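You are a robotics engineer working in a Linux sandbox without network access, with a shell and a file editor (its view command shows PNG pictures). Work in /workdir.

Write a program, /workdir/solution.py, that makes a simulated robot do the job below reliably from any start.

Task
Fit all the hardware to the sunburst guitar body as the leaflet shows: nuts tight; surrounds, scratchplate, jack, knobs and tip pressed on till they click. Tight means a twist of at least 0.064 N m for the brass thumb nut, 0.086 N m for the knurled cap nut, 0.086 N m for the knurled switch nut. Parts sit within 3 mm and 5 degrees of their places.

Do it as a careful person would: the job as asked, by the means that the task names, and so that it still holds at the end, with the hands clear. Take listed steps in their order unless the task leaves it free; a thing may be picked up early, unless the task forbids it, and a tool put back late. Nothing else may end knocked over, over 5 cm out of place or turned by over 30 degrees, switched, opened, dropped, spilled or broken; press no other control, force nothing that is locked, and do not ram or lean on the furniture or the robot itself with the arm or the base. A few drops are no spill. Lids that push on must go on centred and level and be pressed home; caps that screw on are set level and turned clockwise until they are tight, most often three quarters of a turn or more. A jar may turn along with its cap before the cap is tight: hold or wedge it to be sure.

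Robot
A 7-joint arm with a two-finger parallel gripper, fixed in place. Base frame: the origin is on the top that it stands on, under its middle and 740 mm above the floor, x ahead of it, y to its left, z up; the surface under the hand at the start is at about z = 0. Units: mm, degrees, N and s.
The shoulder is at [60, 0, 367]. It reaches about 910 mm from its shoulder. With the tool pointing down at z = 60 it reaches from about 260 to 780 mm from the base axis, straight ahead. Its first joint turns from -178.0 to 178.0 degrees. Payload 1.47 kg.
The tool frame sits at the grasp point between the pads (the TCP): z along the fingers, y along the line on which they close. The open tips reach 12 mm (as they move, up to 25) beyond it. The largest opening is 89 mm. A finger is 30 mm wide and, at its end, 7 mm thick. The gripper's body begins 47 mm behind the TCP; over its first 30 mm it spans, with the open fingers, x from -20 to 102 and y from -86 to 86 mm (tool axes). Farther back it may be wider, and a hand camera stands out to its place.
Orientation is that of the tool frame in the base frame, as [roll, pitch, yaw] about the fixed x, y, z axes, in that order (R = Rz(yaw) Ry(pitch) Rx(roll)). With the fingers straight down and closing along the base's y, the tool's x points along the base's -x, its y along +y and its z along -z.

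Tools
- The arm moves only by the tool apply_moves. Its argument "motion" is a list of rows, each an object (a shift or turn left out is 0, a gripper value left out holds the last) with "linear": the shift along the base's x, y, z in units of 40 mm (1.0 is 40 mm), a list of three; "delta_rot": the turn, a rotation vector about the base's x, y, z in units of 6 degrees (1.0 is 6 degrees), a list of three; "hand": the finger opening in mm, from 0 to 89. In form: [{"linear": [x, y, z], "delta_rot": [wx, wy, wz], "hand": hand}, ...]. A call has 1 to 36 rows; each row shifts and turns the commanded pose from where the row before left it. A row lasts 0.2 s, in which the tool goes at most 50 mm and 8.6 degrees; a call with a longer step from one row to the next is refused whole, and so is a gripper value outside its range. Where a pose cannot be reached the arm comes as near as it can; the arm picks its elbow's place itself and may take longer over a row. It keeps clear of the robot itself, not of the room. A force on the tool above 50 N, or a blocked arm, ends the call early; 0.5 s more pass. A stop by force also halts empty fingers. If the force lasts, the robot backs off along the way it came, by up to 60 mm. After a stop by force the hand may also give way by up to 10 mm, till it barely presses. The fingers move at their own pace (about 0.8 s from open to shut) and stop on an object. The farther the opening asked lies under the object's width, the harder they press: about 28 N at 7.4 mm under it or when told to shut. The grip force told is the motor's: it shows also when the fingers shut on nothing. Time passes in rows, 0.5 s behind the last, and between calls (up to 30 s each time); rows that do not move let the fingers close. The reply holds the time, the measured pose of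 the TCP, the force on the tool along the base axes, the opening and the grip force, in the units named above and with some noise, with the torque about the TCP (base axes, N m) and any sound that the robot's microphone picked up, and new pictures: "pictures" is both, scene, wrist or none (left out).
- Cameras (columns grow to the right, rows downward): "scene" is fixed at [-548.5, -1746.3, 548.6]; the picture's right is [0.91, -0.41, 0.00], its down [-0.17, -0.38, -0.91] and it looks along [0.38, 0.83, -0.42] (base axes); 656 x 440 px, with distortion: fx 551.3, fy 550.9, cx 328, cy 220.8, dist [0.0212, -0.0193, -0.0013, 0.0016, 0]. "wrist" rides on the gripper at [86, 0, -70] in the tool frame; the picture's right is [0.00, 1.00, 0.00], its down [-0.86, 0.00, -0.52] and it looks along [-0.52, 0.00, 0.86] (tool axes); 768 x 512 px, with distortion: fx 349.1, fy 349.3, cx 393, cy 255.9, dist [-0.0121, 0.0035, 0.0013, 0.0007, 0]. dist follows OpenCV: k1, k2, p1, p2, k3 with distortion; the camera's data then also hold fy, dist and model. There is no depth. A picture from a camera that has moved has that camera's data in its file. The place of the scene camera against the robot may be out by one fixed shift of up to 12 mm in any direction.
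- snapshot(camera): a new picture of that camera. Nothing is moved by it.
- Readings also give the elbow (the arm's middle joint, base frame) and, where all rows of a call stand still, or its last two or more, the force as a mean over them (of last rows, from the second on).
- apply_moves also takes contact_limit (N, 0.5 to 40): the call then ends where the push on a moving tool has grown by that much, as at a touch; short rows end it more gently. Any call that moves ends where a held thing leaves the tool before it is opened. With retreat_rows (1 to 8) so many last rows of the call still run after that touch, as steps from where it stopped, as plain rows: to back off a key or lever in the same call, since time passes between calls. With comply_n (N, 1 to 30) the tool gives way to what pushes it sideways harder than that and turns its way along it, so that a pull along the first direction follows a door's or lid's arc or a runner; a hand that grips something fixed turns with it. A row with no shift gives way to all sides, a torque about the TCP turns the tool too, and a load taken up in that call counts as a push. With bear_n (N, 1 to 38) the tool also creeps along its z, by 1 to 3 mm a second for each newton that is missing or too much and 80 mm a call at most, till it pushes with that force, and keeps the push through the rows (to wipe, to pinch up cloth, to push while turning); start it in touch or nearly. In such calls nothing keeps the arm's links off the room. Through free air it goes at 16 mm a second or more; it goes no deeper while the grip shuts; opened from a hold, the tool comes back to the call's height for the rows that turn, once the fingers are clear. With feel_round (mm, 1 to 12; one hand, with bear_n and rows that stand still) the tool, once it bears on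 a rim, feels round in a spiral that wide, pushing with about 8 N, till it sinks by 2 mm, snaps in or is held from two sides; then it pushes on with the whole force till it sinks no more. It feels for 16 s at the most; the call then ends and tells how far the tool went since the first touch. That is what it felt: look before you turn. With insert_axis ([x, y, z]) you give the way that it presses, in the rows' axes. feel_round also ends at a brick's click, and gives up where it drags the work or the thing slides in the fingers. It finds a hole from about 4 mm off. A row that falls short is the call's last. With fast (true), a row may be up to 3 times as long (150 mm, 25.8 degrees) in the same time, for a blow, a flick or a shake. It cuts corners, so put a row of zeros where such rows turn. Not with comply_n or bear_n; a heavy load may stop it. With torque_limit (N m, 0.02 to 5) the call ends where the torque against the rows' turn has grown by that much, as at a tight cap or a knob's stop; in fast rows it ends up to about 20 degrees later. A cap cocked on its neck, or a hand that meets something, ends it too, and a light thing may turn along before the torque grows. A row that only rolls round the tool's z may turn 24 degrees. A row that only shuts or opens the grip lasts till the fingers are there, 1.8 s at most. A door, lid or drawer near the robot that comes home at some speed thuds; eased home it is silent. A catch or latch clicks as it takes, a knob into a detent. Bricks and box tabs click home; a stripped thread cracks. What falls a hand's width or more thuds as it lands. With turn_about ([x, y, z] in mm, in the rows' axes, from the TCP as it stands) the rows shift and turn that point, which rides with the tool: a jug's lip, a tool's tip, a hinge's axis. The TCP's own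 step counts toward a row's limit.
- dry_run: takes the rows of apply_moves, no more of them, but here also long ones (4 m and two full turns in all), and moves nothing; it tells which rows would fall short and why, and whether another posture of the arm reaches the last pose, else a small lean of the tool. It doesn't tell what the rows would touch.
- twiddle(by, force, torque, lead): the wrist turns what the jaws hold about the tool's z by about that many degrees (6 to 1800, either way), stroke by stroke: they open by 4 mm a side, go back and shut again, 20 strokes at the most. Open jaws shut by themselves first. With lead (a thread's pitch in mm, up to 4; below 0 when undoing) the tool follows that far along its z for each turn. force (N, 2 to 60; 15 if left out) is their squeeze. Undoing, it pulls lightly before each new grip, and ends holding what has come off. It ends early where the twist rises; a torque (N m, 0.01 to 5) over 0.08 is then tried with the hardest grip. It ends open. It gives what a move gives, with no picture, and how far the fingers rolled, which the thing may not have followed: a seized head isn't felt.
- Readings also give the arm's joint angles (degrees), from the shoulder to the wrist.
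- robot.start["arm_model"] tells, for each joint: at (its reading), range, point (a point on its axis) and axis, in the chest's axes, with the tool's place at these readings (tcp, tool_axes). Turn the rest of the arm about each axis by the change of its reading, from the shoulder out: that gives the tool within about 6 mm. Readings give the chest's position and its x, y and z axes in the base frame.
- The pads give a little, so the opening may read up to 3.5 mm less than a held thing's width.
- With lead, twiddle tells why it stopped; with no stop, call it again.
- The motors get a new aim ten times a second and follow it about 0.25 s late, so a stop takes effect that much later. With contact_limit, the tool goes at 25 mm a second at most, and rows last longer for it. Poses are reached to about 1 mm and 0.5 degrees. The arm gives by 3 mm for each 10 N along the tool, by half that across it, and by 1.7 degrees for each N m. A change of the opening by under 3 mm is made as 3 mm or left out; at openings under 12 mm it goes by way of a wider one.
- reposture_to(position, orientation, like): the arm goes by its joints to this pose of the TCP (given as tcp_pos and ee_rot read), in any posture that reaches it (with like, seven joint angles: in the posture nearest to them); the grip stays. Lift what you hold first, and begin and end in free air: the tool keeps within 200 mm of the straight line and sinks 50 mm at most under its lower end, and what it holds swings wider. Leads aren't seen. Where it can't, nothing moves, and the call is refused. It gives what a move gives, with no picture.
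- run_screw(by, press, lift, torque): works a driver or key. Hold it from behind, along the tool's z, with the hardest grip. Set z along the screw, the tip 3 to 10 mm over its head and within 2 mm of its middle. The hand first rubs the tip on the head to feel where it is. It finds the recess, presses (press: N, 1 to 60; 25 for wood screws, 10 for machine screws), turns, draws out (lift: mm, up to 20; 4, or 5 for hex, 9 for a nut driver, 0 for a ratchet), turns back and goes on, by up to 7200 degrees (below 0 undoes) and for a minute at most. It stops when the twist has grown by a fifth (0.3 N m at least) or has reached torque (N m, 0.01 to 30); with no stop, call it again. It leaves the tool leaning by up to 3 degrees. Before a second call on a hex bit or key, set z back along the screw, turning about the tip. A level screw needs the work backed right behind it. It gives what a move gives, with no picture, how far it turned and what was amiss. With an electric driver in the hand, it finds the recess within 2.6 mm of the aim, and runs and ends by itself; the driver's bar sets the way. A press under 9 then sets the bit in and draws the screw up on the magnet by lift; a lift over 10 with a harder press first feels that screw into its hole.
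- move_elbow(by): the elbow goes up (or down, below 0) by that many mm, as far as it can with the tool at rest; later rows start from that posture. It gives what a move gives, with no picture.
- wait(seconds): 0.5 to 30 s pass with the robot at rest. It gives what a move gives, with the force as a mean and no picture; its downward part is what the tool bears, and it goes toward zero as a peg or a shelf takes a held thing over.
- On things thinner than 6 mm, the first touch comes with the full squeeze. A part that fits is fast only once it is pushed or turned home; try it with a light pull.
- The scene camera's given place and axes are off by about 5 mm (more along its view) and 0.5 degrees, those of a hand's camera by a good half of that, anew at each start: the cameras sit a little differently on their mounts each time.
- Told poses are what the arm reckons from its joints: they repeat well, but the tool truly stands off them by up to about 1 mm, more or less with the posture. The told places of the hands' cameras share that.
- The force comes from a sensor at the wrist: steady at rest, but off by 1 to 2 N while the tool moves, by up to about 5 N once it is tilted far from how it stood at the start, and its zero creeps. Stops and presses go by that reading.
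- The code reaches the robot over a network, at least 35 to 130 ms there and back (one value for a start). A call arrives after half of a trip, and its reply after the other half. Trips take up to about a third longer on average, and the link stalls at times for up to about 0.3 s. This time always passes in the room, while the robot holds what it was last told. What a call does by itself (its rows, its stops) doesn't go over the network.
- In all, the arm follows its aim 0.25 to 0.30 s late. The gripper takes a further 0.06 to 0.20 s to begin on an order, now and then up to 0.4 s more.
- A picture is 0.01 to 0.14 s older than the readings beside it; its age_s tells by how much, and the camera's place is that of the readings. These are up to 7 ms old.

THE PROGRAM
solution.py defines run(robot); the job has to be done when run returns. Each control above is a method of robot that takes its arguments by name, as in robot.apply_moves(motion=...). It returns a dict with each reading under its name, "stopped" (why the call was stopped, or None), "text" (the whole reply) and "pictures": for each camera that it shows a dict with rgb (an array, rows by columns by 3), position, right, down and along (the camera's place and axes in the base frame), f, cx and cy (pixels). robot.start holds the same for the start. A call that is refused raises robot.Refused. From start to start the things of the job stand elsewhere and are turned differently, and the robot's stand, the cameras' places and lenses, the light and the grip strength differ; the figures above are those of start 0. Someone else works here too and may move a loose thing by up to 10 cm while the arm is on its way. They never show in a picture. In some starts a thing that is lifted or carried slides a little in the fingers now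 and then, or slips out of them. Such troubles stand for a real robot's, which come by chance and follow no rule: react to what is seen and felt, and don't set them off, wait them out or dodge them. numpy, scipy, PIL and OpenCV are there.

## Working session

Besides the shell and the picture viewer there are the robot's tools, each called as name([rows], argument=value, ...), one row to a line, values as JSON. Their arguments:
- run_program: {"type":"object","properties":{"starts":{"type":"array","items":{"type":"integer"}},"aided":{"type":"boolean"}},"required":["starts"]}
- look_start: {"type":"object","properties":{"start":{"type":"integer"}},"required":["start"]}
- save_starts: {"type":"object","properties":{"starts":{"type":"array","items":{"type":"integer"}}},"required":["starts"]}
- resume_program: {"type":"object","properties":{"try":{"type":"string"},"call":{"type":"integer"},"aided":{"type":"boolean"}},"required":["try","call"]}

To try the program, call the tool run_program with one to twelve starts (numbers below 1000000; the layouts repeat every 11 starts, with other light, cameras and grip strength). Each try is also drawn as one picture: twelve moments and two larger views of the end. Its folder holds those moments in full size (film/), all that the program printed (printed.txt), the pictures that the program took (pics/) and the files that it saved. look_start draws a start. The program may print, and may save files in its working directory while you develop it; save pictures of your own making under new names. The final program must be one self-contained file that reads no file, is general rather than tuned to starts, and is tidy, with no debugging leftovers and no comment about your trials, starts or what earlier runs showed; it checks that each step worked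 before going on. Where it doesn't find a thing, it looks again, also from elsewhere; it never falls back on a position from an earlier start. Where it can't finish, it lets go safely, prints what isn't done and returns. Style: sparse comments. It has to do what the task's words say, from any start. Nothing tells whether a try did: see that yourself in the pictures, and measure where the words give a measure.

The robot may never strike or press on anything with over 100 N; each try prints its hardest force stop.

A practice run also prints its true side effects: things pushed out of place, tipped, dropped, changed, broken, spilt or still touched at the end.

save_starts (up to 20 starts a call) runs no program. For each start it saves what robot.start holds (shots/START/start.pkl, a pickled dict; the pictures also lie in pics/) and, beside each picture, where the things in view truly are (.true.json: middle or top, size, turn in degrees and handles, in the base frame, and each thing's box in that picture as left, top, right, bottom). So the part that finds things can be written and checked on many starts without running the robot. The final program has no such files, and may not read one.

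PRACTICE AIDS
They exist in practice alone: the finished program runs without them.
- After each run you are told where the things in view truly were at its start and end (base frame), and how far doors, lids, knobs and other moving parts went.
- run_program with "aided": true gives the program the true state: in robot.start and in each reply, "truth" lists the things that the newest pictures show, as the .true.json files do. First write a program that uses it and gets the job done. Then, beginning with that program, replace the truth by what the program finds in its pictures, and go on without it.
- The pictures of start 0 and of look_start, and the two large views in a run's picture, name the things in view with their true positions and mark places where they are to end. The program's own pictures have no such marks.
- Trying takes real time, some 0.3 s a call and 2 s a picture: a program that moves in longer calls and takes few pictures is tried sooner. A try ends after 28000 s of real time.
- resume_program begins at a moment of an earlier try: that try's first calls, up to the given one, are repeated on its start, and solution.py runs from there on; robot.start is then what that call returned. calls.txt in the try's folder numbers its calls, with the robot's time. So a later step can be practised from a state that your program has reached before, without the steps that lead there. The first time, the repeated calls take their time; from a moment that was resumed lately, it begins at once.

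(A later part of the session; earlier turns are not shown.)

```bash
cd /workdir && cat src/d_find.py src/d_search.py; cat /tmp/t1.py
```

```text
# ---------------------------------------------------------------- finding the guitar, calibrating the camera

def plane(frame, x_range, y_range, z, cell):
    x, y = np.meshgrid(np.arange(*x_range, cell), np.arange(*y_range, cell))
    return frame(np.stack([x, y, np.full(x.shape, float(z))], -1))


def body_guesses(views):
    """Likely poses of a bright sheet with dark cavities on a dark mat."""
    cell, half = 4., 280
    grid = plane(Pose(), (-600, 900), (-800, 900), TOP, cell)
    red, seen = np.zeros((2,) + grid.shape[:2], np.float32)
    for view in views:
        pixels = view.project(grid)
        clear = view.clearance(pixels) > 1
        red += np.log(np.minimum(view.sample(pixels, view.rgb)[..., 0], 170) + 20.) * clear
        seen += clear
    red = np.where(seen > 0, red / np.maximum(seen, 1), red.sum() / seen.sum()).astype(np.float32)
    regions = ((2, [box(400, 280, 8, -4)]), (0, [BODY]), (1, [BODY * 0.8]), (3, CAVITIES))
    guesses = []
    for yaw in range(0, 360, 3):
        labels = np.zeros((int(2 * half / cell) + 1,) * 2, np.uint8)
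        for label, outlines in regions:
            for outline in outlines:
                corners = (outline @ turn(Z, yaw)[:2, :2].T + half) / cell
                cv2.fillPoly(labels, [np.round(corners * 16).astype(np.int32)], label, shift=4)
        template = sum(weight * (labels == n) / (labels == n).sum() for n, weight in ((1, 1), (2, -0.4), (3, -0.6)))
        _, score, _, (i, j) = cv2.minMaxLoc(cv2.filter2D(red, -1, template.astype(np.float32)))
        guesses.append((score, yaw, grid[j, i]))
    peaks = [guess for i, guess in enumerate(guesses) if guess[0] >= max(guesses[i - 1][0], guesses[(i + 1) % 120][0])]
    return [flat(*point, yaw) for _, yaw, point in sorted(peaks, key=lambda guess: -guess[0])[:5]]


def find_body(views):
    fits = [fit(OPENINGS, guess, [view], (10, 7, 4, 3, 2), PLANAR) for guess in (body_guesses(views) if views else ())
            for view in views if view.clearance(view.project(guess.p)) > 25]
    body, score = max(fits, key=lambda found: found[1], default=(None, 0))
    return body if score > 0.5 else None


def calibrate(views, body, mount):
    """Solves for the camera's mount and the body's pose together, from views of the body's openings."""
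    state = np.r_[mount, body.p[:2], body.yaw]

    def placed(state):
        return flat(state[6], state[7], TOP, state[8])

    def errors(state, found):
        rows = [state[:3] / 3, state[3:6] * 2]
        for view, points, targets, normals, weights in found:
            view.calibrate(state[:6], mask=False)
            rows.append(((view.project(placed(state)(points)) - targets) * normals).sum(1) * weights)
        return np.concatenate(rows)

    for span in (12, 8, 5, 3, 2):
        found = []
        for view in views:
            view.calibrate(state[:6], mask=False)
            points, pixels, normals, weights = view.outline(OPENINGS, placed(state))
            if len(points) > 8:
                offsets, worth = view.match(pixels, normals, span)
                found.append((view, placed(state).local(points), pixels + normals * offsets[:, None], normals,
                              np.sqrt(weights * worth)))
        state = least_squares(errors, state, args=(found,), loss='cauchy', f_scale=span / 4, max_nfev=10).x
    miss = float(np.median(np.abs(errors(state, found))))
    for view in views:
        view.calibrate(state[:6])
    return state[:6], placed(state), miss


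# ---------------------------------------------------------------- finding the loose parts

class Part:
    def __init__(self, kind, pose, shape=None):
        self.kind, self.shape, self.pose = kind, shape or kind.shape, pose
        self.score = self.merit = 0.

    @property
    def centre(self):
        return self.pose(self.shape.centre)

    @property
    def skin(self):
        return self.pose(self.shape.skin)

    @property
    def foot(self):
        return self.pose(self.shape.points)[:, 2].min()


def nearest_views(views, point, count=4):
    seeing = [view for view in views if view.clearance(view.project(point)) > 8 * view.scale(point)]
    return sorted(seeing, key=lambda view: norm(view.pose.p - point))[:count]


def cues(points, views, white):
    """For each cue, the share of the points' looks that show it. White is the bench's own colour."""
    found = [np.zeros((0, 4))]
    for view, chosen in zip(views, points):
        pixels = view.project(chosen)
        pixels = pixels[view.clearance(pixels) > 2]
        if len(pixels):
            colour = view.sample(pixels[None], view.rgb)[0] + 5.
            red, green, blue = np.log(colour / white).T
            found.append(np.c_[blue - green < -0.33, blue - green > 0.45, red - green > 0.19, colour[:, 1] < 0.45 * view.grey])
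    found = np.vstack(found)
    return dict(zip(('warm', 'blue', 'red', 'dark'), found.sum(0) / max(len(found), 1)))


def off_colour(part, views, white):
    shape, points = part.shape, []
    for view in views:
        way = unit(part.pose.local(view.pose.p) - shape.flesh)
        facing = shape.holds(shape.flesh - 2 * way) | shape.holds(shape.flesh - way)
        facing &= ~shape.holds(shape.flesh[:, None] + way[:, None] * shape.MARCH[:, None]).any(1)
        points.append(part.pose(shape.flesh[facing]))
    shares = cues(points, views, white)
    return sum(max(low - shares[cue], shares[cue] - high, 0) for cue, (low, high) in part.kind.tints.items())


def overlap(a, b):
    """The larger share of either thing that lies within the other."""
    if norm(a.centre - b.centre) > a.shape.radius + b.shape.radius or not len(b.shape.bulk):
        return 0.
    return max(p.shape.covers(p.pose.local(q.pose(q.shape.bulk))).mean() for p, q in ((a, b), (b, a)))


class Relief:
    """The pictures' edges laid over each other on level planes, where a true edge lines up at its own height."""
    CELL, RISE, BORDER = 1.5, 2.5, 42

    def __init__(self, views, frame, x_range, y_range, supports=9):
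        self.supports, layers = supports, supports + 12
        pad = vec(-1, 1) * self.BORDER * self.CELL
        self.grid = plane(frame, x_range + pad, y_range + pad, 0, self.CELL)
        self.frame, self.corner = frame, frame.local(self.grid[0, 0])
        self.open = np.ones(np.array(self.grid.shape[:2]) - 2 * self.BORDER, np.uint8)
        field = np.zeros((layers,) + self.grid.shape[:2], np.complex64)
        total = np.full(field.shape, 1e-3, np.float32)
        for view in views:
            offset = self.grid[::8, ::8] - view.pose.p
            nearness = (200 / np.linalg.norm(offset, axis=2)) ** 4 * (view.clearance(view.project(self.grid[::8, ::8])) > 0)
            rows, columns = np.nonzero(nearness > 0.04)
            if len(rows) < 4:
                continue
            window = np.s_[rows.min() * 8:rows.max() * 8 + 8, columns.min() * 8:columns.max() * 8 + 8]
            grid = self.grid[window]
            weight = (200 / np.maximum(np.linalg.norm(grid - view.pose.p, axis=2), 170)) ** 4
            low, high = (view.project(grid + Z * z).astype(np.float32) for z in (0, self.RISE * layers))
            depth = view.pose.local(grid)[..., 2:].astype(np.float32)
            top = view.pose.local(grid + Z * self.RISE * layers)[..., 2:].astype(np.float32)
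            for k in range(layers):
                share = k / layers
                pixels = low + (high - low) * (share * top / (share * top + (1 - share) * depth))
                sheet = view.sample(pixels)
                dx, dy = (cv2.Sobel(sheet, -1, i, 1 - i, scale=1 / 8) for i in (1, 0))
                xx, yy, xy = (cv2.transform(a * b, np.ones((1, 3), np.float32)) for a, b in ((dx, dx), (dy, dy), (dx, dy)))
                clear = weight * (view.sample(pixels, view.margin) > 4)
                field[k][window] += (yy - xx - 2j * xy) * (clear / (xx + yy + 9 ** 2))
                total[k][window] += clear
        field /= total
        self.answers = np.zeros((8,) + field.shape, np.uint8)
        for way, k in np.ndindex(8, layers):
            self.answers[way, k] = np.clip((field[k] * np.exp(-2j * math.pi * way / 8)).real, 0, 1) * 255

    def cells(self, points):
        return np.round((points - self.corner) / [self.CELL, self.CELL, self.RISE]).astype(int)

    def erase(self, thing):
        """Takes out the edges that a known thing accounts for."""
        i, j, k = self.cells(self.frame.local(thing.pose(thing.shape.points))).T
        for answer in self.answers:
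            for a, b, c in zip(np.maximum(k - 1, 0), j - 1, i - 1):
                answer[a:a + 3, b:b + 3, c:c + 3] = 0

    def bar(self, outline, outside=False):
        corners = self.cells(self.frame.local(outline))[:, :2] - self.BORDER
        self.open &= cv2.fillPoly(np.zeros_like(self.open), [corners.astype(np.int32)], 1) == outside

    def respond(self, shape, R):
        """How well the shape, so turned, matches at each place and support; also where its origin then lies."""
        eyes = [R.T @ turn(Z, side) @ vec(130, 0, 300) for side in (45, 135, 225, 315)]
        points, tangents = (np.vstack(arrays) @ R.T for arrays in zip(*[shape.edges(eye) for eye in eyes]))
        origin = -(R @ shape.centre * [1, 1, 0] + Z * (shape.points @ R.T)[:, 2].min())
        chosen = np.random.default_rng(0).permutation(np.nonzero(np.abs(tangents[:, 2]) < 0.6)[0])[:50 + int(shape.radius)]
        cells = np.round((points[chosen] + origin) / [self.CELL, self.CELL, self.RISE]).astype(int) + [self.BORDER, self.BORDER, 0]
        ways = np.round(np.arctan2(tangents[chosen, 1], tangents[chosen, 0]) * 8 / math.pi).astype(int) % 8
        rows, columns = self.open.shape
        total = np.zeros((self.supports, rows, columns), np.uint16)
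        for (i, j, k), way in zip(cells, ways):
            total += self.answers[way][k:k + self.supports, j:j + rows, i:i + columns]
        return total, len(ways) * 255, origin

    def propose(self, shape, turns, count):
        """The best places of the shape, in any of these turns."""
        found = []
        for R in turns:
            total, full, origin = self.respond(shape, R)
            best = total.max(0) * self.open
            rows, columns = np.nonzero((best == cv2.dilate(best, np.ones((5, 5)))) & (best > 0.15 * full))
            for n in np.argsort(-best[rows, columns].astype(int))[:count]:
                j, i = rows[n], columns[n]
                spot = self.grid[j + self.BORDER, i + self.BORDER] + Z * self.RISE * total[:, j, i].argmax()
                found.append((best[j, i] / full, spot, Pose(spot + self.frame.R @ origin, self.frame.R @ R)))
        kept = []
        for guess in sorted(found, key=lambda guess: -guess[0]):
            if len(kept) < count and all(norm((guess[1] - other[1])[:2]) > 4 for other in kept):
                kept.append(guess)
        return [guess[2] for guess in kept]


def turns(kind, tilt):
    if kind.period:
        return [turn(Z, yaw) for yaw in range(0, kind.period, 5)]
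    return [turn(Z, side) @ turn(Y, tilt) for side in range(0, 360, 360 if tilt % 180 == 0 else 45 if tilt < 45 else 15)]


def refine(part, views, loose, spans=(5, 4, 3, 2, 2), others=()):
    """Fits the part to the pictures; unless it is loose it keeps its tilt."""
    if part.kind.period:
        spins = np.eye(3) if loose else [Z]
    else:
        spins = part.pose.R.T[:2] if loose else np.zeros((0, 3))
    free = np.vstack([np.eye(6)[:3], np.c_[np.zeros((len(spins), 3)), spins]])
    part.pose, part.score = fit(part.shape, part.pose, views, spans, free, others, (0.05,) * 3 + (0.02,) * 3)
    return part


def polish(part, views, fallen=False):
    """Fits a part afresh from many starts. It counts as level unless a tilt fits clearly better; a long one only after a fall."""
    kind, centre = part.kind, part.centre
    if kind.period:
        R = turn(Z, part.pose.yaw)
        slopes = [(side, 14) for side in range(0, 360, 90)] + [(heading(part.pose.axis), part.pose.tilt)]
        ways = [(R, R @ step, False) for step in (0 * X, 4 * X, -4 * X, 5 * Y, -5 * Y)]
        ways += [(turn(turn(Z, side) @ Y, tilt) @ R, 0, True) for side, tilt in slopes if fallen]
    else:
        slopes = [(heading(part.pose.axis), part.pose.tilt)]
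        for tilt in kind.tilts:
            slopes += [(0, tilt)] if tilt % 180 == 0 else itertools.product(range(0, 360, 60 if tilt < 45 else 30), (tilt - 8, tilt + 7))
        ways = [(turn(Z, side) @ turn(Y, tilt), 0, 1 < tilt < 179) for side, tilt in slopes]
    starts = [(Pose(centre + step - R @ part.shape.centre, R), loose) for R, step, loose in ways]
    guesses = [(refine(Part(kind, pose), views, loose, (8, 6, 4)), loose) for pose, loose in starts]
    guesses.sort(key=lambda guess: -guess[0].score - (not guess[1]))
    guesses = [(refine(guess, views, loose, (4, 3, 2, 2)), loose) for guess, loose in guesses[:8]]
    best = max(guesses, key=lambda guess: guess[0].score * (7 < guess[0].pose.tilt < 173 if guess[1] else 1.12))[0]
    if not kind.period:
        best.pose.R = turn(Z, heading(best.pose.axis)) @ turn(Y, best.pose.tilt)
    return best


def appraise(part, views, white):
    """A part's merit grows with the share and the length of its edges that are found, in the right colours."""
    length = np.mean([view.outline(part.shape, part.pose)[3].sum() for view in views] or [0]) * part.shape.spacing
    part.merit = (part.score - 0.2 - off_colour(part, views, white)) * length ** 0.3
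    return part


def scan(relief, views, white, wanted, fallen, known, floor):
    """Finds the wanted kinds, the plainest first. No part lies within another, nor above the floor without a bearer."""
    wanted, found = list(wanted), []

    def free(part, most):
        return all(overlap(part, other) < most for other in known + found)

    def borne(part):
        return part.foot < floor + 6 or any(other.shape.covers(other.pose.local(part.skin - Z * depth)).any()
                                            for other in known + found if other.shape in (TRAY, SCRATCHPLATE) for depth in (1.5, 4))

    for thing in known:
        relief.erase(thing)
    for least in (1.3, 0.7, 0.15):
        guesses = []
        for kind in [form for kind in dict.fromkeys(wanted) for form in [kind] + kind.toppled * (kind in fallen)]:
            for tilt in kind.tilts:
                likely = (Part(kind, pose) for pose in relief.propose(kind.shape, turns(kind, tilt), 50))
                likely = (part for part in likely if free(part, 0.35)
                          and off_colour(part, nearest_views(views, part.centre), white) < 0.25)
                for part in itertools.islice(likely, 4 * wanted.count(kind.upright) + 4):
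                    near = nearest_views(views, part.centre)
                    appraise(refine(part, near, tilt % 180 != 0 or (kind.period and kind.upright in fallen)), near, white)
                    part.merit -= 0.08 * (tilt != 0) + 0.4 * (tilt > 45 and kind.tints is PALE)
                    guesses.append(part)
        for part in sorted(guesses, key=lambda part: -part.merit):
            if part.merit > least + 0.7 * (not borne(part)) and part.kind.upright in wanted and free(part, 0.2):
                wanted.remove(part.kind.upright)
                found.append(part)
                relief.erase(part)
    return found
exec(open('/workdir/dev/lib.py').read())
L=rl('031',7); CK=pickle.load(open('runs/031_start7/ck.pkl','rb'))
b=fake_bench(7,Job); b.white=CK[-1]['white']; b.loose=[p for p in b.loose if 'pickup' not in p.kind.name]
K=KINDS['nickel pickup']; b.fallen=(K,)
V=[vw(L[i]) for i in (48,49,50,51)]; t=time.time()
F=b.search(V,[K],vec(57,321,0),130); print(time.time()-t)
for p in F:
    print(p.centre,p.kind is K,p.shape.high,p.score,p.merit,p.pose.tilt); p=polish(p,V,True); print(p.centre,p.score,p.pose.tilt,p.pose.yaw); b.ground(p); b.loose.append(p)
    r=b.way_to_tip(p); print(r and [x.p.round(1) for x in r[1]]); print(b.plan_shift(p))
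    for k in [K]+K.toppled:
      for yaw in (0,180):
        q=Part(k,Pose(p.centre-k.shape.centre,p.pose.R@turn(Z,yaw))); q=appraise(polish(q,V),V,b.white); print('  ',k.shape.high,yaw,round(q.score,3),round(q.merit,3))
sheet([crop(v,p.centre,55,300,[(p.shape,p.pose)]) for v in V],4)
```

```bash
cd /workdir && cat src/e_arm.py src/f_bench.py
```

```text
# ---------------------------------------------------------------- the arm

def pointing(yaw, lean=0.):
    """Fingers down, the camera on the side of that heading; a lean swings the tips to that side."""
    return turn(Z, yaw) @ turn(Y, -lean) @ np.diag([1., -1, -1])


def facing(R):
    """The heading and the lean that pointing would need to turn the tool so."""
    return heading(np.cross(Z, R[:, 1])), math.degrees(math.atan2(R[2, 0], -R[2, 2]))


def azimuth(point):
    return heading(point - SHOULDER)


def viewpoint(target, distance, yaw, slant):
    """The tool's pose from which the camera sees the target from that heading, so far off the vertical."""
    R = pointing(yaw, 31.2 - slant)
    return Pose(target - R @ (View.NOMINAL.p + View.NOMINAL.axis * distance), R)


def finger_boxes(width, shut=None):
    """Lower and upper corners of the blocks that one finger fills as it closes from width to shut."""
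    shut = width if shut is None else shut
    tip, inner, outer = reach(min(max(shut, 18), width)), shut / 2, width / 2
    return vec([(-15, inner, tip - 20), (15, outer + 7, tip)], [(-15.5, inner, tip - 44), (15.5, outer + 13, tip - 16)])


def hand_boxes(width):
    return vec([(-19, 0, -50), (19, width / 2 + 23, reach(width) - 42)], [(-22, 0, -80), (102, 50, -52)],
               [(-22, 0, -80), (22, min(86, width / 2 + 50), -40)], [(-40, 0, -150), (102, 55, -77)],
               [(-46, 0, -290), (46, 46, -150)])


def box_gap(points, boxes):
    """How far the nearest point lies outside the boxes and their mirror images; below zero, how deep inside."""
    if not len(points):
        return 99.
    q = np.array([points[:, 0], np.abs(points[:, 1]), points[:, 2]], np.float32)
    boxes = boxes.astype(np.float32)[..., None]
    out = np.maximum(boxes[:, 0] - q, q - boxes[:, 1])
    deepest = out.max(1).min()
    return float(deepest if deepest < 0 else np.sqrt((np.maximum(out, 0) ** 2).sum(1).min()))


def box_corners(boxes):
    corners = boxes[:, list(itertools.product((0, 1), repeat=3)), [0, 1, 2]].reshape(-1, 3)
    return np.vstack([corners, corners * [1, -1, 1]])


class Arm:
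    def __init__(self, robot):
        self.robot, self.clicks, self.blocks, self.stalls = robot, 0, 0, 0
        self.read(robot.start)
        self.mount = np.zeros(6)
        model, chest = robot.start['arm_model'], vec(*robot.start['chest position'])
        self.home, self.limits = np.array(model['at']), np.array(model['range'])
        self.pivots, self.axes = model['point'] + chest, unit(np.array(model['axis']))
        self.home_pose = Pose(model['tcp'] + chest, np.array(model['tool_axes']).T)

    def read(self, reply):
        self.reply = reply
        self.pose = Pose(reply['tcp_pos'], Rotation.from_euler('xyz', reply['ee_rot'], degrees=True).as_matrix())
        self.joints, self.width = np.array(reply['joint angles']), reply['width']
        self.force = np.array(reply.get('mean force', reply['wrist_force']))
        self.clicks += bool(re.search('heard:.*(snap|click)', reply.get('text', '')))
        self.blocks += 'blocked' in (reply.get('stopped') or '')
        self.stalls += bool(reply.get('stopped'))
        return reply

    def forward(self, joints):
        """The tool's pose, the joints' pivots and axes, and how the tool moves with each joint."""
        moved, pivots, axes = Pose(), [], []
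        for pivot, axis, change in zip(self.pivots, self.axes, joints - self.home):
            pivots.append(moved(pivot))
            axes.append(moved.R @ axis)
            R = from_rotvec(axis * change)
            moved = moved @ Pose(pivot - R @ pivot, R)
        pose, pivots, axes = moved @ self.home_pose, np.array(pivots), np.array(axes)
        return pose, pivots, axes, np.vstack([np.cross(axes, pose.p - pivots).T / 200, axes.T])

    def solve(self, pose, joints, elbow=None):
        """Joint angles near these for the pose, or None. Elbow is a direction, and how far along it the elbow should lie."""
        for count in range(0 if elbow else 8, 36):
            at, pivots, axes, slope = self.forward(joints)
            error = np.r_[(pose.p - at.p) / 200, cv2.Rodrigues(pose.R @ at.R.T)[0].ravel()]
            if count < 8:
                error = np.r_[error, (elbow[1] - (pivots[3] - SHOULDER) @ elbow[0]) / 200]
                slope = np.vstack([slope, np.cross(axes, pivots[3] - pivots) @ elbow[0] / 200 * (np.arange(7) < 3)])
            elif np.abs(error).max() < 2e-3:
                return joints
            step = slope.T @ np.linalg.solve(slope @ slope.T + 1e-3 * np.eye(len(error)), error)
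            joints = np.clip(joints + np.degrees(step) / max(1, np.abs(step).max() / 0.4), *(self.limits + [4, -4]).T)
        return None

    def posture(self, pose, swing=0.):
        """Joint angles for the pose with the elbow up and so far to the right, and the forearm little twisted; or None."""
        side, bend = azimuth(pose.p - 200 * pose.axis), np.clip(swing / 2, -60, 60)
        roll, found = np.clip(wrap(side - facing(pose.R)[0] + bend / 2), -170, 170), []
        for wrist in (55, -30):
            joints = self.solve(pose, vec(side - bend, 15 + abs(swing) / 10, bend, 120, -bend, wrist, roll), (turn(Z, side - 90) @ X, swing))
            if joints is not None and abs(joints[4]) < 125 and abs(joints[2]) < 50 + 0.7 * abs(swing):
                found.append(joints)
            if found and abs(found[-1][4]) < 80:
                break
        return min(found, key=lambda joints: abs(joints[4]), default=None)

    def links(self, joints):
        """The tool's pose and points along the middle of the arm."""
        pose, pivots, axes, _ = self.forward(joints)
        knots = vec(pivots[1], pivots[2], pivots[3], pivots[4] - 342 * axes[4], pivots[4], pivots[6] - 97 * axes[6])
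        return pose, np.vstack([np.linspace(a, b, 2 + int(norm(b - a) / 40))[1:] for a, b in zip(knots, knots[1:])])

    @staticmethod
    def rows(start, poses, stride=45., swivel=8.4):
        rows = []
        for pose in poses:
            shift, spin = pose.p - start.p, rotvec(pose.R @ start.R.T)
            count = max(1, math.ceil(norm(shift) / stride), math.ceil(norm(spin) / swivel))
            rows += [{'linear': (shift / count / 40).tolist(), 'delta_rot': (spin / count / 6).tolist()}
                     for _ in range(count)]
            start = pose
        return rows

    def move(self, *poses, stride=45., **options):
        """Goes through the poses in straight lines; tells whether it got to the last."""
        rows = self.rows(self.pose, poses, stride)
        for i in range(0, len(rows), 36):
            if self.read(self.robot.apply_moves(motion=rows[i:i + 36], **options))['stopped']:
                return False
        return norm(poses[-1].p - self.pose.p) + 2 * norm(rotvec(poses[-1].R @ self.pose.R.T)) < 8

    def rise(self, height):
        return self.move(self.pose.shifted(Z * height), stride=20)

    def haul(self, step):
        """Shifts the tool against a load, under which it lags behind its aim, and ends relaxed."""
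        start, sent, way = self.pose.p, 0., unit(step)
        for _ in range(3):
            rest = min((start + step - self.pose.p) @ way, norm(step) + 25 - sent)
            if rest > 2:
                self.move(self.pose.shifted(way * rest), stride=6)
                sent += rest
                if self.reply['stopped']:
                    return
        self.move(self.pose.shifted(self.pose.p - start - way * sent), stride=6)

    def hand(self, opening):
        self.read(self.robot.apply_moves(motion=[{'hand': float(np.clip(opening, 0, 89))}]))

    def touch(self, goal, force=4., stride=2.):
        """Goes slowly to the goal, or till it meets something."""
        return self.move(goal, stride=stride, contact_limit=force)

    def feel(self):
        """Feels round under the tool for a way further down."""
        self.read(self.robot.apply_moves(motion=[{}] * 3, bear_n=8, feel_round=4))

    def grind(self, force, *angles):
        """Turns the tool to each of these angles in turn while it bears down with that force."""
        self.move(*[Pose(self.pose.p, turn(Z, a) @ self.pose.R) for a in angles], bear_n=force)

    def twist(self, degrees, pitch, torque):
        """Turns a nut clockwise; tells whether it came tight."""
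        return 'twist' in (self.read(self.robot.twiddle(by=degrees, force=15, lead=pitch, torque=torque))['stopped'] or '')

    def jump(self, joints, pose):
        """Goes by the joints to a pose that these angles reach."""
        try:
            reply = self.robot.reposture_to(position=pose.p.tolist(), like=joints.tolist(),
                                            orientation=Rotation.from_matrix(pose.R).as_euler('xyz', degrees=True).tolist())
        except self.robot.Refused:
            return False
        return not self.read(reply)['stopped']

    def look(self):
        """A picture with the arm at rest."""
        picture = self.read(self.robot.apply_moves(motion=[{}], pictures='wrist'))['pictures']['wrist']
        return View(picture, self.width, self.mount)


# ---------------------------------------------------------------- the bench
# Its frame is that of the guitar as first found, lowered to the bench top.

def easel(x0, x1):
    x, t = np.meshgrid(np.linspace(x0, x1, 45), np.linspace(0, 1, 35))
    face = np.stack([x, 155 + 193 * t, 268 * t], -1)
    return np.vstack([face.reshape(-1, 3)] + [face[::2, i] * [1, 1, k] for i in (0, -1) for k in (0.1, 0.3, 0.5, 0.7, 0.85)])


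def hollowed(skin):
    for outline in CAVITIES:
        skin = np.vstack([skin[~within(skin, outline)], prism(0, -16, outline, 3), level(resample(outline, 2)[0], -8)])
    return skin


STAND = np.vstack(STAND_BLOCKS)
BACK_WALL, LEFT_WALL, EASEL = 356., -520., easel(-211, 226)
MAT, LEAFLET, CARTONS = box(412, 312, 14, -1), box(424, 200, 7, 261), box(240, 125, 562, 298)
PLUGS, LEADS, LANE = [box(150, 34, 604, v) for v in (-159, 3)], box(200, 196, 585, -78), box(200, 280, -290)
FURNITURE = np.vstack([EASEL, easel(690, 1100), prism(0, 45, CARTONS, 8), prism(0, 60, box(300, 330, 875, -10), 15)]
                      + [prism(0, 22, outline, 5) for outline in PLUGS])
MAT_SKIN, BODY_SKIN = prism(0, 3, MAT, 3), hollowed(prism(3 - TOP, 0, BODY, 3))
TRAY_PLACE = flat(369.4, -48.5, 0)


def mast_gap(links):
    return np.linalg.norm(links[:, :2] - MAST, axis=1).min() - 95


class Bench:
    """What is known to be where, and how the arm gets about among it."""

    def __init__(self, arm):
        self.arm, self.fixed, self.easel = arm, STAND, STAND[:0]
        self.frame = self.body = self.tray = self.held = None
        self.loose, self.fitted, self.trail = [], [], []

    def settle(self, body):
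        self.body, self.frame = body, flat(*body.p[:2], 0, body.yaw)
        self.fixed, self.easel = np.vstack([STAND, self.frame(FURNITURE)]), self.frame(EASEL)

    def mounted(self):
        """What stands on the guitar, in its frame."""
        return FIXTURES + [(seat.kind.shape, seat.place) for seat in self.fitted]

    def things(self, without=None):
        return [thing for thing in self.loose + [self.tray] if thing and thing is not without]

    def cloud(self, point, radius, without=None, body=None):
        """Points on everything near that point."""
        body = body or self.body
        cloud = np.vstack([self.fixed, self.frame(MAT_SKIN), body(BODY_SKIN)] + [thing.skin for thing in self.things(without)]
                          + [body(pose(shape.skin)) for shape, pose in self.mounted()])
        return cloud[np.linalg.norm((cloud - point)[:, :2], axis=1) < radius]

    def bulk(self):
        """Points on the big things, the guitar counted with its hardware."""
        if self.body is None:
            return self.fixed
        return np.vstack([self.fixed, self.body(BODY_SKIN[::7] + [0, 0, 30])])

    @contextlib.contextmanager
    def holding(self, part):
        """Plans as if the hand held this part."""
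        held, self.held = self.held, part
        try:
            yield
        finally:
            self.held = held

    def wall_gap(self, points):
        if self.frame is None:
            return 99.
        u, v, _ = self.frame.local(points).T
        return min(u.min() - LEFT_WALL, BACK_WALL - v.max())

    def hand_gaps(self, pose, width, *clouds):
        """How far the hand, with what it holds, stays off the bench top, the walls and each cloud."""
        boxes = np.vstack([hand_boxes(width), finger_boxes(width)])
        corners = pose(box_corners(boxes))
        if self.held:
            skin = self.held.skin
            corners = np.vstack([corners, pose(skin[::5])])
            skin[:, 1] = np.abs(skin[:, 1])
            boxes = np.vstack([boxes, [[skin.min(0), skin.max(0)]]])
        near = [cloud[np.linalg.norm(cloud - pose([0, 0, -110]), axis=1) < 240] for cloud in clouds]
        return vec(corners[:, 2].min(), self.wall_gap(corners), *[box_gap(pose.local(cloud), boxes) for cloud in near])

    def hand_gap(self, pose, width, cloud, floor=30.):
        return (self.hand_gaps(pose, width, cloud) - (floor, 0, 0)).min()

    def easel_gap(self, pose, width):
        """The hand's gap to the leaflet's easel and to the walls."""
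        return self.hand_gaps(pose, width, self.easel)[1:].min()

    def arm_gap(self, links):
        if np.unwrap(np.arctan2(*(links[:, :2] - MAST).T[::-1])).min() < math.radians(-160):
            return -99.
        gap = min(mast_gap(links), np.linalg.norm(links[-4:] - SHOULDER, axis=1).min() - 120, links[4:, 2].min() - 100)
        if self.frame is not None:
            _, v, z = self.frame.local(links).T
            gap = min(gap, self.wall_gap(links) - 60, np.maximum(z - 268, 0.58 * z - 0.81 * (v - 155)).min() - 60)
        return gap

    def stance(self, *poses):
        """Joint angles for the first pose, from which the arm stays clear on its way through the others."""
        arm, best, most = self.arm, None, -12.
        for swing in (0, 40, -40, 100, 140, -100, -140, 200):
            first = joints = arm.posture(poses[0], swing)
            gap = -99 if first is None else 99
            for pose in poses if gap > 0 else ():
                before, joints = joints, arm.solve(pose, joints)
                if joints is None or joints[3] > (176 if best is not None or not swing else 165):
                    gap = -99
                    break
                gap = min(gap, self.arm_gap(arm.links(joints)[1]), 70 - np.abs(joints - before).max())
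            if gap > most + 5:
                best, most = first, gap
            if most > 10 or (best is None and swing == -40 and gap == -99 and azimuth(poses[0].p) < 100):
                break
        return best

    def swing_check(self):
        """A test of whether the arm keeps off everything while its joints run evenly from one posture to another.

        A gap may be as small as at either end; that to the light easel has to grow with the way gone.
        """
        arm, cloud = self.arm, self.bulk()

        @functools.cache
        def stage(joints):
            pose, links = arm.links(vec(*joints))
            return pose.p, vec(*self.hand_gaps(pose, arm.width, cloud, self.easel), self.arm_gap(links))

        def clear(start, end):
            ends, count = [stage(tuple(start)), stage(tuple(end))], 2 + int(np.abs(end - start).max() / 5)
            (a, _), (b, _) = ends
            for n in sorted(range(1, count), key=lambda n: (-(n & -n), n)):
                point, gaps = stage(tuple(start + (end - start) * n / count))
                least = np.minimum(*[there - 4 + vec(0, 0, 0, 0.2, 0) * norm(point - p) for p, there in ends])
                if (norm(np.cross(point - a, unit(b - a + 1e-3))) > 170 or point[2] < min(a[2], b[2]) - 35
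                        or (gaps < np.minimum((55, 25, 25, 55, 0), least)).any()):
                    return False
            return True

        return clear

    def waypoints(self, *ends):
        """Stops in free air between two (joints, pose): drawn back from either, and on rings round the robot."""
        arm, stops = self.arm, []
        here, there = (azimuth(pose.p) for _, pose in ends)

        def ring(side, radius, z):
            return flat(*SHOULDER[:2], 0, np.clip(side, -110, 95)) @ Pose((radius, 0, z), pointing(0))

        for joints, pose in ends:
            side, frame = azimuth(pose.p), self.frame or Pose()
            aside = frame.R @ (np.sign(frame.local(pose.p)[0]) * 60, -30, 40) if side < 100 else turn(Z, side - 50) @ (100, 0, 40)
            for step in (70 * Z, 160 * Z, 130 * unit(ring(side, 390, 300).p - pose.p), frame.R @ (0, -110, 70), aside):
                stops.append((arm.solve(pose.shifted(step), joints), pose.shifted(step)))
            if abs(joints[2]) > 30:
                for pose in (ring(near, 460, 190) for near in min(side, 95) + vec(0, -40, 40)):
                    stops += [(arm.posture(pose, swing * np.sign(joints[2])), pose) for swing in (0, 100)]
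        for pose in (ring(side, 390, z) for side in (here, (here + there) / 2, there) for z in (220, 380)):
            stops.append((arm.posture(pose), pose))
        cloud = self.bulk()
        return [(joints, pose) for joints, pose in stops if joints is not None and joints[3] < 176
                and self.hand_gap(pose, arm.width, cloud) > 25 and self.arm_gap(arm.links(joints)[1]) > -12]

    def route(self, goal, joints, refused):
        """The shortest clear chain of (joints, pose) from here to the goal, without the refused legs; or None."""
        clear, stops = self.swing_check(), [(joints, goal), (self.arm.joints, self.arm.pose)]

        def length(a, b):
            return np.abs(stops[a][0] - stops[b][0]).max() + 60 * (a != b)

        queue, reached = [(0., 0., (1, 0))], {0}
        while queue:
            _, gone, chain = heapq.heappop(queue)
            start, end = stops[chain[0]][0], stops[chain[1]][0]
            if chain[0] not in reached and not any(np.abs(leg - (start, end)).max() < 6 for leg in refused) and clear(start, end):
                if chain[0] == 1:
                    return [stops[n] for n in chain[1:]]
                reached.add(chain[0])
            elif len(stops) == 2:
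                stops += self.waypoints(*stops[::-1])
                chain, gone = (0,), 0.
                if len(stops) == 2:
                    break
            else:
                continue
            for n in set(range(len(stops))) - reached:
                far = gone + length(n, chain[0])
                heapq.heappush(queue, (far + length(n, 1), far, (n,) + chain))
        return None

    def travel(self, goal, joints=None):
        """Goes through free air to the goal. From beside the mast it first goes back the way that it came."""
        arm = self.arm
        joints = self.stance(goal) if joints is None else joints
        if joints is None:
            return False
        while self.trail and mast_gap(arm.links(arm.joints)[1]) < 30:
            stop = self.trail.pop()
            if self.hand_gap(stop[1], arm.width, self.bulk()) > 15 and self.swing_check()(arm.joints, stop[0]):
                arm.jump(*stop)
        self.trail, refused, stalls = [], [], arm.stalls
        while len(refused) < 6 and arm.stalls == stalls:
            stops = self.route(goal, joints, refused)
            if not stops:
                break
            for stop in stops:
                here = arm.joints, arm.pose
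                if not arm.jump(*stop):
                    refused.append(vec(here[0], stop[0]))
                    break
                self.trail.append(here)
            else:
                return True
        return False

    def in_sight(self, eye, target):
        cloud, way = self.fixed, unit(eye - target)
        along = (cloud - target) @ way
        between = (along > 15) & (along < norm(eye - target))
        return not (np.linalg.norm(cloud[between] - target - along[between, None] * way, axis=1) < 14).any()

    def look_at(self, target, distance, wishes, unlike=()):
        """A picture of the target from the first of the wished (roll, slant) pairs that the arm can take."""
        cloud = self.bulk()
        for roll, slant in wishes:
            pose = viewpoint(target, distance, azimuth(target) + roll, slant)
            eye = pose(View.NOMINAL.p)
            if (all(angle(eye - target, view.pose.p - target) > 22 for view in unlike) and self.easel_gap(pose, self.arm.width) > 35
                    and self.hand_gap(pose, self.arm.width, cloud) > 20 and self.in_sight(eye, target) and self.travel(pose)):
                return self.arm.look()
        return None

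    def look_round(self, target, distance, rolls, slant=30):
        """Pictures of the target from several sides, as near to these as the arm can get."""
        views = []
        for roll in rolls:
            wishes = sorted(itertools.product(range(-165, 166, 15), range(10, 61, 10)),
                            key=lambda wish: abs(wrap(wish[0] - roll)) + 2 * abs(wish[1] - slant))
            view = self.look_at(target, distance, wishes, views) or self.look_at(target, distance + 90, wishes, views)
            views += [view] * bool(view)
        return views
```

```bash
cd /workdir && cat src/g_scout.py src/h_grips.py
```

```text
# ---------------------------------------------------------------- looking for things

class Scout(Bench):
    white = seen = lost = None
    fallen = ()

    def find_guitar(self):
        arm, views, body = self.arm, [], None
        arm.rise(430 - arm.pose.p[2])
        for sides in ((10, 60), (35, -30, 100), (-80, 130)):
            for side in sides:
                if self.travel(viewpoint(SHOULDER * [1, 1, 0] + turn(Z, side) @ X * 440, 560, side, 0)):
                    views.append(arm.look())
            body = find_body(views)
            if body:
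                break
        if not body:
            raise GiveUp('the guitar body is not to be seen')
        self.settle(body)
        views = [self.look_at(body([30, 0, 0]), distance, [(roll * k, slant + more) for k in (1, 0.7) for more in (0, -10, 10)])
                 for distance, roll, slant in ((290, -100, 31), (230, -50, 20), (300, 0, 40), (330, 0, 8), (230, 50, 20), (290, 100, 31))]
        arm.mount, body, _ = calibrate([view for view in views if view], body, arm.mount)
        self.settle(body)

    def survey(self, offset=0.):
        """Pictures of the whole bench top, as far as the arm reaches."""
        spots = plane(self.frame, (-370 + offset, 560), (-340 + offset, 300), 0, 150).reshape(-1, 3)
        local = self.frame.local(spots)
        radius = np.linalg.norm((spots - SHOULDER)[:, :2], axis=1)
        spots = spots[((np.abs(local[:, 0]) > 190) | (local[:, 1] < -170)) & (radius > 110) & (radius < 800)]
        spots = [spot for spot in spots if abs(azimuth(spot)) < 145]
        wishes = [(roll, slant) for slant in (15, 25, 5, 35, -8, 45, -20) for roll in (0, 30, -30, 60, -60)]
        spots = sorted(spots, key=azimuth, reverse=azimuth(self.arm.pose.p) > azimuth(self.frame.p))
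        views = [self.look_at(spot, 270, wishes) for spot in spots]
        return [view for view in views if view]

    def missing(self):
        present = [thing.kind.upright for thing in self.loose + self.fitted]
        return [kind for kind in KINDS.values() for _ in range(kind.count - present.count(kind))]

    def search(self, views, wanted, point=None, half=0.):
        """Scans the pictures for parts on the bench and on the guitar: all over, or round a point."""
        u, v, _ = (0, 0, 0) if point is None else self.frame.local(point)
        window = (vec(-470, 580), vec(-400, 340)) if point is None else (u + vec(-half, half), v + vec(-half, half))
        relief = Relief(views, self.frame, *window)
        for outline in (self.body(level(BODY, 0)), self.frame(level(LEAFLET, 0)), self.frame(level(CARTONS, 0))):
            relief.bar(outline)
        found = scan(relief, views, self.white, wanted, self.fallen, self.things(), 0)
        if point is not None and within(self.body.local([point]), BODY * (1 + half / 100))[0]:
            relief = Relief(views, self.frame.shifted(Z * (TOP - 17.5)), *window, supports=17)
            relief.bar(self.body(level(BODY, 0)), outside=True)
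            known = [Part(None, self.body @ pose, shape) for shape, pose in self.mounted()]
            found += scan(relief, views, self.white, wanted, self.fallen, self.things() + known, TOP + 25)
        found.sort(key=lambda part: -part.merit)
        kinds = [part.kind.upright for part in found]
        return [part for n, part in enumerate(found) if kinds[:n].count(kinds[n]) < wanted.count(kinds[n])]

    def take_stock(self, offset=0.):
        self.arm.hand(89)
        views = self.survey(offset)
        if self.white is None:
            self.white = np.median(np.vstack([view.rgb[::8, ::8].reshape(-1, 3) for view in views]), 0) + 5
        middle = (self.frame @ TRAY_PLACE).p
        views += self.look_round(middle, 220, (-70, 70), 25)
        pose, score = fit(TRAY, self.frame @ TRAY_PLACE, nearest_views(views, middle, 8), (10, 6, 4, 3, 2), np.eye(6)[[0, 1, 2, 5]])
        self.tray = Part(None, flat(*pose.p[:2], 0, pose.yaw), TRAY) if score > 0.2 else None
        self.loose = []
        self.loose = self.search(views, self.missing())

    def ground(self, part):
        """Sets the part down on the face that it is seen to rest on."""
        faces = [0, 3, TOP, TOP - 16] + [10, 17] * bool(self.tray)
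        faces += [other.foot + other.shape.high[2] for other in self.loose
                  if other.kind.period and norm(other.centre - part.centre) < other.shape.radius]
        if not within(self.frame.local([part.centre]), MAT)[0]:
            faces.remove(3)
        step = min((face - part.foot for face in faces), key=lambda step: abs(step + 0.5))
        part.pose = part.pose.shifted(Z * (step if abs(step + 0.5) < 2.6 else -0.5))

    def inspect(self, part):
        """Looks at a part closely and puts the result in its stead; gives None if it isn't there."""
        self.arm.hand(89)
        views = self.look_round(part.centre, 165, (-60, 0, 60))
        self.loose.remove(part)
        found = self.search(views, [part.kind.upright], part.centre, 24)
        if not found:
            return None
        part = polish(found[0], views, part.kind.upright in self.fallen)
        if 50 < part.pose.tilt < 130:
            end = heading(part.pose.axis) - azimuth(part.centre)
            views += self.look_round(part.centre, 165, (end, end + 180), 50)
            part = polish(part, views)
        if part.score - off_colour(part, views, self.white) < 0.26:
            return None
        for other in self.loose:
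            near = nearest_views(views, other.centre)
            if len(near) > 1 and norm(other.centre - part.centre) < 45 + other.shape.radius:
                better = polish(Part(other.kind, other.pose), near)
                other.pose = better.pose if better.score > 0.3 else other.pose
        self.ground(part)
        part.merit, self.seen = 9., part
        self.loose.append(part)
        return part

    def look_about(self, point, half):
        """Adds the missing parts that lie round that point."""
        self.arm.hand(89)
        self.loose += self.search(self.look_round(point, 130 + half, (-90, -30, 30, 90), 25), self.missing(), point, half)

    def locate(self, kind, hint=None):
        """A part of that kind, freshly seen from close by."""
        for attempt in range(9):
            known = sorted((part for part in self.loose if part.kind.upright is kind), key=lambda part: -part.merit)
            if known:
                hint = known[0].centre
                part = self.inspect(known[0])
                if part:
                    return part
            if hint is not None and attempt % 3 < 2:
                self.look_about(hint, 130)
                hint = None
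            else:
                self.fallen += (kind,) * (attempt > 1)
                self.take_stock(25. * (attempt % 4))
                if kind in self.missing():
                    self.look_about(self.body.p, 200)
        raise GiveUp(f'the {kind.name} is not to be seen')

    def landmarks(self, near, reach):
        """What can be seen on the guitar round that point of its frame."""
        return Group([(shape, pose) for shape, pose in self.mounted() if norm((pose.p - near)[:2]) < reach])

    def sight(self, view, near, others=()):
        """Corrects the guitar's pose by what a close picture shows round that point of its frame."""
        marks = self.landmarks(near, 110)
        others = list(others) + [(shape, self.body @ pose) for shape, pose in marks.members if len(shape.bulk)]
        body, score = fit(marks, self.body, [view], (7, 5, 3, 2, 2), PLANAR, others, (1, 1, 1, 1, 1, 30))
        self.sighted = score
        if score < 0.15:
            raise Setback('the guitar body is not where it was')
        self.body = body

    def spot_guitar(self):
        """Finds the guitar's pose anew: near where it was or, failing that, from farther off."""
        self.arm.hand(89)
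        marks = self.landmarks(np.zeros(3), 250)
        for distance in (260, 450, 260, 520, 300):
            views = self.look_round(self.body([-20, 0, 0]), distance, (-50, 50), 25)
            guesses = [self.body] + (body_guesses(views) if distance > 400 and views else [])
            starts = [guess.nudged(vec(*guess.R @ (du, dv, 0), 0, 0, spin))
                      for guess in guesses for du, dv, spin in itertools.product((0, -8, 8), (0, -8, 8), (0, -4, 4))]
            body, score = max((fit(marks, start, views, (8, 5, 3, 2), PLANAR) for start in starts), key=lambda found: found[1])
            if score > 0.25 or distance > 400:
                self.body = body
                if distance < 400:
                    return
        raise GiveUp('the guitar body is not to be seen')


# ---------------------------------------------------------------- choosing grips

LEANS = (-34, 70)
STEADY_RADIUS = 280  # nearer to the shoulder the folded arm can't turn a nut smoothly


class Grip:
    """The tool's pose in a part's frame. A skew grip turns the part by that much as it closes.

    Where the part is to be laid down anew, lean tells how to hold the tool then.
    """

    def __init__(self, tool, opening, bite, cost, lean, skew):
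        self.tool, self.opening, self.bite, self.cost, self.lean, self.skew = tool, opening, bite, cost, lean, skew

    def on(self, part):
        tool = part.pose @ self.tool
        pivot = Pose(tool([0, 0, reach(self.opening)]))
        return pivot @ Pose(R=turn(Z, self.skew)) @ pivot.inv() @ tool


class Way:
    """Poses that lead from free air to a goal, the joint angles for the first, and the opening that there is room for."""

    def __init__(self, poses, joints, opening):
        self.poses, self.joints, self.opening, self.top, self.goal = poses, joints, opening, poses[0], poses[-1]


def finger_room(tool, boxes, cloud):
    """The fingers' gap to anything, and their gap to what stands beside them."""
    points = tool.local(cloud)
    points = points[(np.abs(points - [0, 0, 5]) < [30, boxes[:, 1, 1].max() + 12, 40]).all(1)]
    return min(box_gap(points, boxes), tool(box_corners(boxes))[:, 2].min()), box_gap(points - 5 * tool.R[2], boxes)


def layings(part, pitch, lean):
    """Leans of the tool for laying down a part that is gripped at this pitch, with their costs; upright is best."""
    aims = [(pitch, min(part.kind.topple / 2, 20), 0)]
    if part.pose.tilt > 135:
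        aims += [(wrap(pitch + quarter), 12, 12) for quarter in (90, -90)]
    options = [(np.clip(aim + off * slack, *LEANS), aim, slack, cost) for aim, slack, cost in aims for off in (0, 0.6, -0.6)]
    return [(laid, cost + 5 * abs(aim - laid) / slack + abs(laid) / 30) for laid, aim, slack, cost in options
            if abs(aim - laid) <= slack] + [(lean, 25)]


def holds(part, side, pitch, lean, plain):
    """Places of the pads on the part at this turn of the tool, the firmest first: (cost, tool, bite, lean for laying)."""
    kind, band, found = part.kind, part.kind.band, []
    middle, tip, R = band.line.mean(0), reach(band.width), pointing(side, pitch)
    depths = middle[2] - np.arange(kind.tips[0], kind.tips[1] + 0.1, 0.75) if plain else np.arange(-5.25, 11, 1.25)
    corners = box_corners(finger_boxes(band.width))
    lays = [(0, 0)] if plain else layings(part, pitch, lean)
    ups = vec(*[pointing(0, laid)[2] for laid, _ in lays])
    for offset, depth in itertools.product([0] if plain else (0, -4, 4, -8, 8, -12, 12), depths):
        tool = Pose(middle + R @ (-offset, 0, depth - tip), R)
        line = tool.local(band.line)
        bites = (tip - line[:, 2])[(np.abs(line[:, 0]) < 13.5) & (line[:, 2] < tip - 0.2)]
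        length = len(bites) * norm(band.line[1] - band.line[0])
        if length > 1 and bites.max() > min(2.5, 0.6 * norm(band.line[-1] - band.line[0])):
            falls = np.zeros(1) if plain else (tool.local(part.shape.points) @ ups.T).min(0) - (corners @ ups.T).min(0)
            costs = [(cost + 0.6 * max(fall + 1, 0), laid) for (laid, cost), fall in zip(lays, falls) if fall < (2 if kind.topple < 40 else 7)]
            if costs:
                cost, laid = min(costs)
                found.append((cost - 0.7 * min(length, 7) - min(bites.max(), 5) + 0.15 * abs(offset), tool, bites.max(), laid))
    return sorted(found, key=lambda hold: hold[0])


def grips(part, cloud, plain):
    """Yields grips with room for the fingers, the best first. Plain grips are square to the part."""
    band, queue, order = part.kind.band, [], itertools.count()
    cloud = cloud[np.linalg.norm(cloud - part.centre, axis=1) < part.shape.radius + 70]
    slides = {band.slide * share * side for share in (0, 0.5, 1) + (1.4, 1.8) * (not plain) for side in (1, -1)}
    skews = (0, 12, -12, 24, -24, 36, -36) if part.kind.period and not plain else (0,)
    for side, pitch in itertools.product(band.sides, [0] if plain else range(-180, 180, 5 if 50 < part.pose.tilt < 130 else 10)):
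        R = part.pose.R @ pointing(side, pitch)
        yaw, lean = facing(R)
        if LEANS[0] - 1 < lean < LEANS[1] + 1 and abs(R[2, 1]) < 0.26:
            options = holds(part, side, pitch, lean, plain)
            for slide, skew in itertools.product(slides, skews) if options else ():
                base = abs(wrap(yaw - azimuth(part.centre))) / 70 + abs(lean) / 30 + 12 * abs(R[2, 1]) + 0.08 * abs(slide) + 0.4 * abs(skew)
                heapq.heappush(queue, (base + options[0][0], next(order), base, options, turn(Z, side) @ X * slide, skew))
    while queue:
        _, _, base, options, *place = heapq.heappop(queue)
        if isinstance(options, Grip):
            yield options
            continue
        (shift, skew), best = place, None
        span = band.width / math.cos(math.radians(skew)) + 30 * math.tan(math.radians(abs(skew)))
        for cost, tool, bite, laid in options:
            if best and base + cost > best.cost:
                break
            for margin, extra in ((4.5, 0), (2.5, 3)):
                grip = Grip(tool.shifted(shift), span + 2 * margin, bite, base + cost + extra, laid, skew)
                if grip.opening < 89:
                    gap, beside = finger_room(grip.on(part), finger_boxes(grip.opening, band.width), cloud)
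                    grip.cost += 1.5 * max(4 - beside, 0)
                    if gap > 0.55 and beside > 1.2 and (not best or grip.cost < best.cost):
                        best = grip
        if best:
            heapq.heappush(queue, (best.cost, next(order), 0, best))


class Planner(Scout):
    shifts = 0

    def way_down(self, tool, opening, cloud, margin=4., detours=False):
        """The way to the tool's pose: straight down or, with detours, in from one side; None if there is none."""
        boxes, bulk = hand_boxes(opening), self.bulk()
        high = cloud[cloud[:, 2] > tool.p[2] + 8]

        def free(pose):
            return (min(box_gap(pose.local(cloud), boxes), pose(box_corners(boxes))[:, 2].min()) > margin
                    and self.hand_gap(pose, opening, high, -20) > margin)

        if not free(tool) or self.stance(tool) is None:
            return None
        asides = [turn(Z, azimuth(tool.p) + side) @ X * far for far in (25, 55) for side in (0, 45, -45, 90, -90, 135, -135, 180)]
        for aside in [0 * X] + asides * detours:
            rises = (rise for rise in range(55, 200, 15) if self.hand_gap(tool.shifted(aside + Z * rise), opening, bulk) > 24)
            poses = [tool.shifted(aside + Z * next(rises, 90)), tool]
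            if aside.any():
                poses[1:1] = tool.shifted(aside + Z * 28), tool.shifted(Z * 28)
            if self.easel_gap(poses[0], opening) > 22 and all(
                    free(a.shifted((b.p - a.p) * share)) for a, b in zip(poses, poses[1:]) for share in (0, 0.25, 0.5, 0.75)):
                joints = self.stance(*poses)
                if joints is not None:
                    return Way(poses, joints, opening)
        return None

    def way_to_seat(self, seat, tool, body=None):
        """The way that brings a part to its seat, in the best of its turns. The tool's pose is given in the part's frame."""
        body, kind = body or self.body, seat.kind
        place, opening = body @ seat.place, kind.band.width + (4 if kind.name == 'battery' else 9)
        if seat.thread and norm((place.p - SHOULDER)[:2]) < STEADY_RADIUS:
            return None
        cloud, options = self.cloud(place.p, 330, body=body), []
        boxes = finger_boxes(opening, kind.band.width)
        for spin in range(0, 360, kind.period or 15):
            goal = Pose(place.p + Z * seat.drop, place.R @ turn(Z, spin)) @ tool
            sweep = [Pose(goal.p, turn(Z, a) @ goal.R) for a in np.unique(np.linspace(-1.1, 1.1, 5) * seat.sweep)]
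            beside = min(finger_room(pose, boxes, cloud)[1] for pose in sweep)
            if beside > 1.2:
                options.append((abs(wrap(facing(goal.R)[0] - azimuth(place.p))) / 50 + max(5 - beside, 0), goal, sweep))
        with self.holding(Part(kind, tool.inv())):
            for _, goal, sweep in sorted(options, key=lambda option: option[0]):
                way = self.way_down(goal, opening, cloud)
                if way and all(self.hand_gap(pose, opening, self.fixed, -20) > 5 and self.stance(pose) is not None for pose in sweep):
                    return way
        return None

    def way_to_press(self, point, opening, body=None):
        """The way that sets the fingertips on that point of the guitar; open fingers stand across the guitar."""
        body = body or self.body
        cloud = self.cloud(point, 330, body=body)
        yaws = body.yaw + np.arange(0, 360, 180 if opening else 30)
        for yaw in sorted(yaws, key=lambda yaw: abs(wrap(yaw - azimuth(point)))):
            way = self.way_down(Pose(point + Z * reach(opening), pointing(yaw)), opening, cloud)
            if way:
                return way
        return None

    def picks(self, part, plain):
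        """Yields grips on the part, the best first, each with the way to it."""
        cloud = self.cloud(part.centre, 330, part)
        for grip in grips(part, cloud, plain) if part.pose.tilt < 1 or not plain else ():
            way = self.way_down(grip.on(part), grip.opening, cloud, detours=True)
            if way:
                yield grip, way

    def clear_spots(self, part):
        """Free places on the bench that the arm reaches with ease: near ones first, unless shifting hasn't helped so far."""
        spots = plane(self.frame, (-410, 520), (-370, 240), 0, 20).reshape(-1, 3)
        radius = np.linalg.norm((spots - SHOULDER)[:, :2], axis=1)
        spots = spots[(radius > 280) & (radius < 600) & [abs(azimuth(spot)) < 112 for spot in spots]]
        cloud = np.vstack([self.cloud(SHOULDER, 800, part)] + [self.frame(level(inside(area, 8), 0)) for area in (LEADS, LANE)])
        room = cKDTree(cloud[:, :2]).query(spots[:, :2])[0] - part.shape.radius
        cost = (np.abs(np.linalg.norm(spots - part.centre, axis=1) - 100 * max(self.shifts - 1, 0)) + 12 * np.maximum(55 - room, 0)
                + 3 * np.maximum(220 - cKDTree(self.easel[:, :2]).query(spots[:, :2])[0], 0))
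        return [spots[n] for n in np.argsort(cost) if room[n] > 28]

    def way_to_spot(self, part, held, lean):
        """The way for laying the part down on a free place. Held is its pose in the tool's frame."""
        width = part.kind.band.width
        with self.holding(Part(part.kind, held)):
            for spot in self.clear_spots(part)[:80:4]:
                cloud = self.cloud(spot, 330, part)
                for roll in (90, -90, 45, -45, 0, 135, -135):
                    tool = Pose(R=pointing(azimuth(spot) + roll, lean))
                    laid = Part(part.kind, tool @ held)
                    lowest = min(laid.foot, tool(box_corners(finger_boxes(width)))[:, 2].min())
                    way = self.way_down(tool.shifted(spot - laid.centre * [1, 1, 0] - Z * lowest), width + 18, cloud, 6)
                    if way:
                        return way
        return None

    def way_to_tip(self, part):
        """The way down beside a toppled part, and the arc on which one pad then tips it onto its next face."""
        width, _, height = part.shape.high - part.shape.low
        opening, cloud, ahead = max(width, height) + 16, self.cloud(part.centre, 330, part), part.pose.R @ X
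        tilts = np.linspace(0, math.degrees(math.atan2(width, height)) + 22, 8)
        arc = [part.pose(X * (width / 2 + tilt / 15) + turn(Y, tilt) @ (-width, 0, height - 4)) for tilt in tilts]
        landing = part.pose(level(box(width + height + 10, 2 * part.shape.high[1], height / 2 + 5), 5))
        if part.foot > 1 or part.pose.tilt > 1 or within(cloud, landing).any():
            return None
        for yaw in sorted(part.pose.yaw + vec(90, -90), key=lambda yaw: abs(wrap(yaw - azimuth(part.centre)))):
            poses = [Pose(point + ahead * opening / 2 + Z * reach(opening), pointing(yaw)) for point in [arc[0] - 5 * ahead] + arc]
            way = self.way_down(poses[0], opening, cloud)
            if way and self.way_down(poses[-1], opening, cloud) and all(finger_room(pose, finger_boxes(opening), cloud)[1] > 3 for pose in poses):
                return way, poses[1:]
        return None

    def riders(self, part):
        """The loose parts that lie on this one."""
        return [other for other in self.loose if other is not part and other.centre[2] > part.centre[2]
                and sum(part.shape.holds(part.pose.local(other.skin - Z * depth)).sum() for depth in (2, 4, 6, 9, 12)) > 8]

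    def neighbours(self, part):
        tree = cKDTree(part.skin[:, :2])
        gaps = [(tree.query(other.skin[:, :2])[0].min(), other) for other in self.loose if other is not part]
        return [other for gap, other in sorted(gaps, key=lambda pair: pair[0]) if gap < 25]

    def plan_shift(self, part):
        """A grip, and the way to it, with which the part can be laid down elsewhere."""
        return next(((grip, way) for grip, way in self.picks(part, False) if self.way_to_spot(part, grip.tool.inv(), grip.lean)), None)
```

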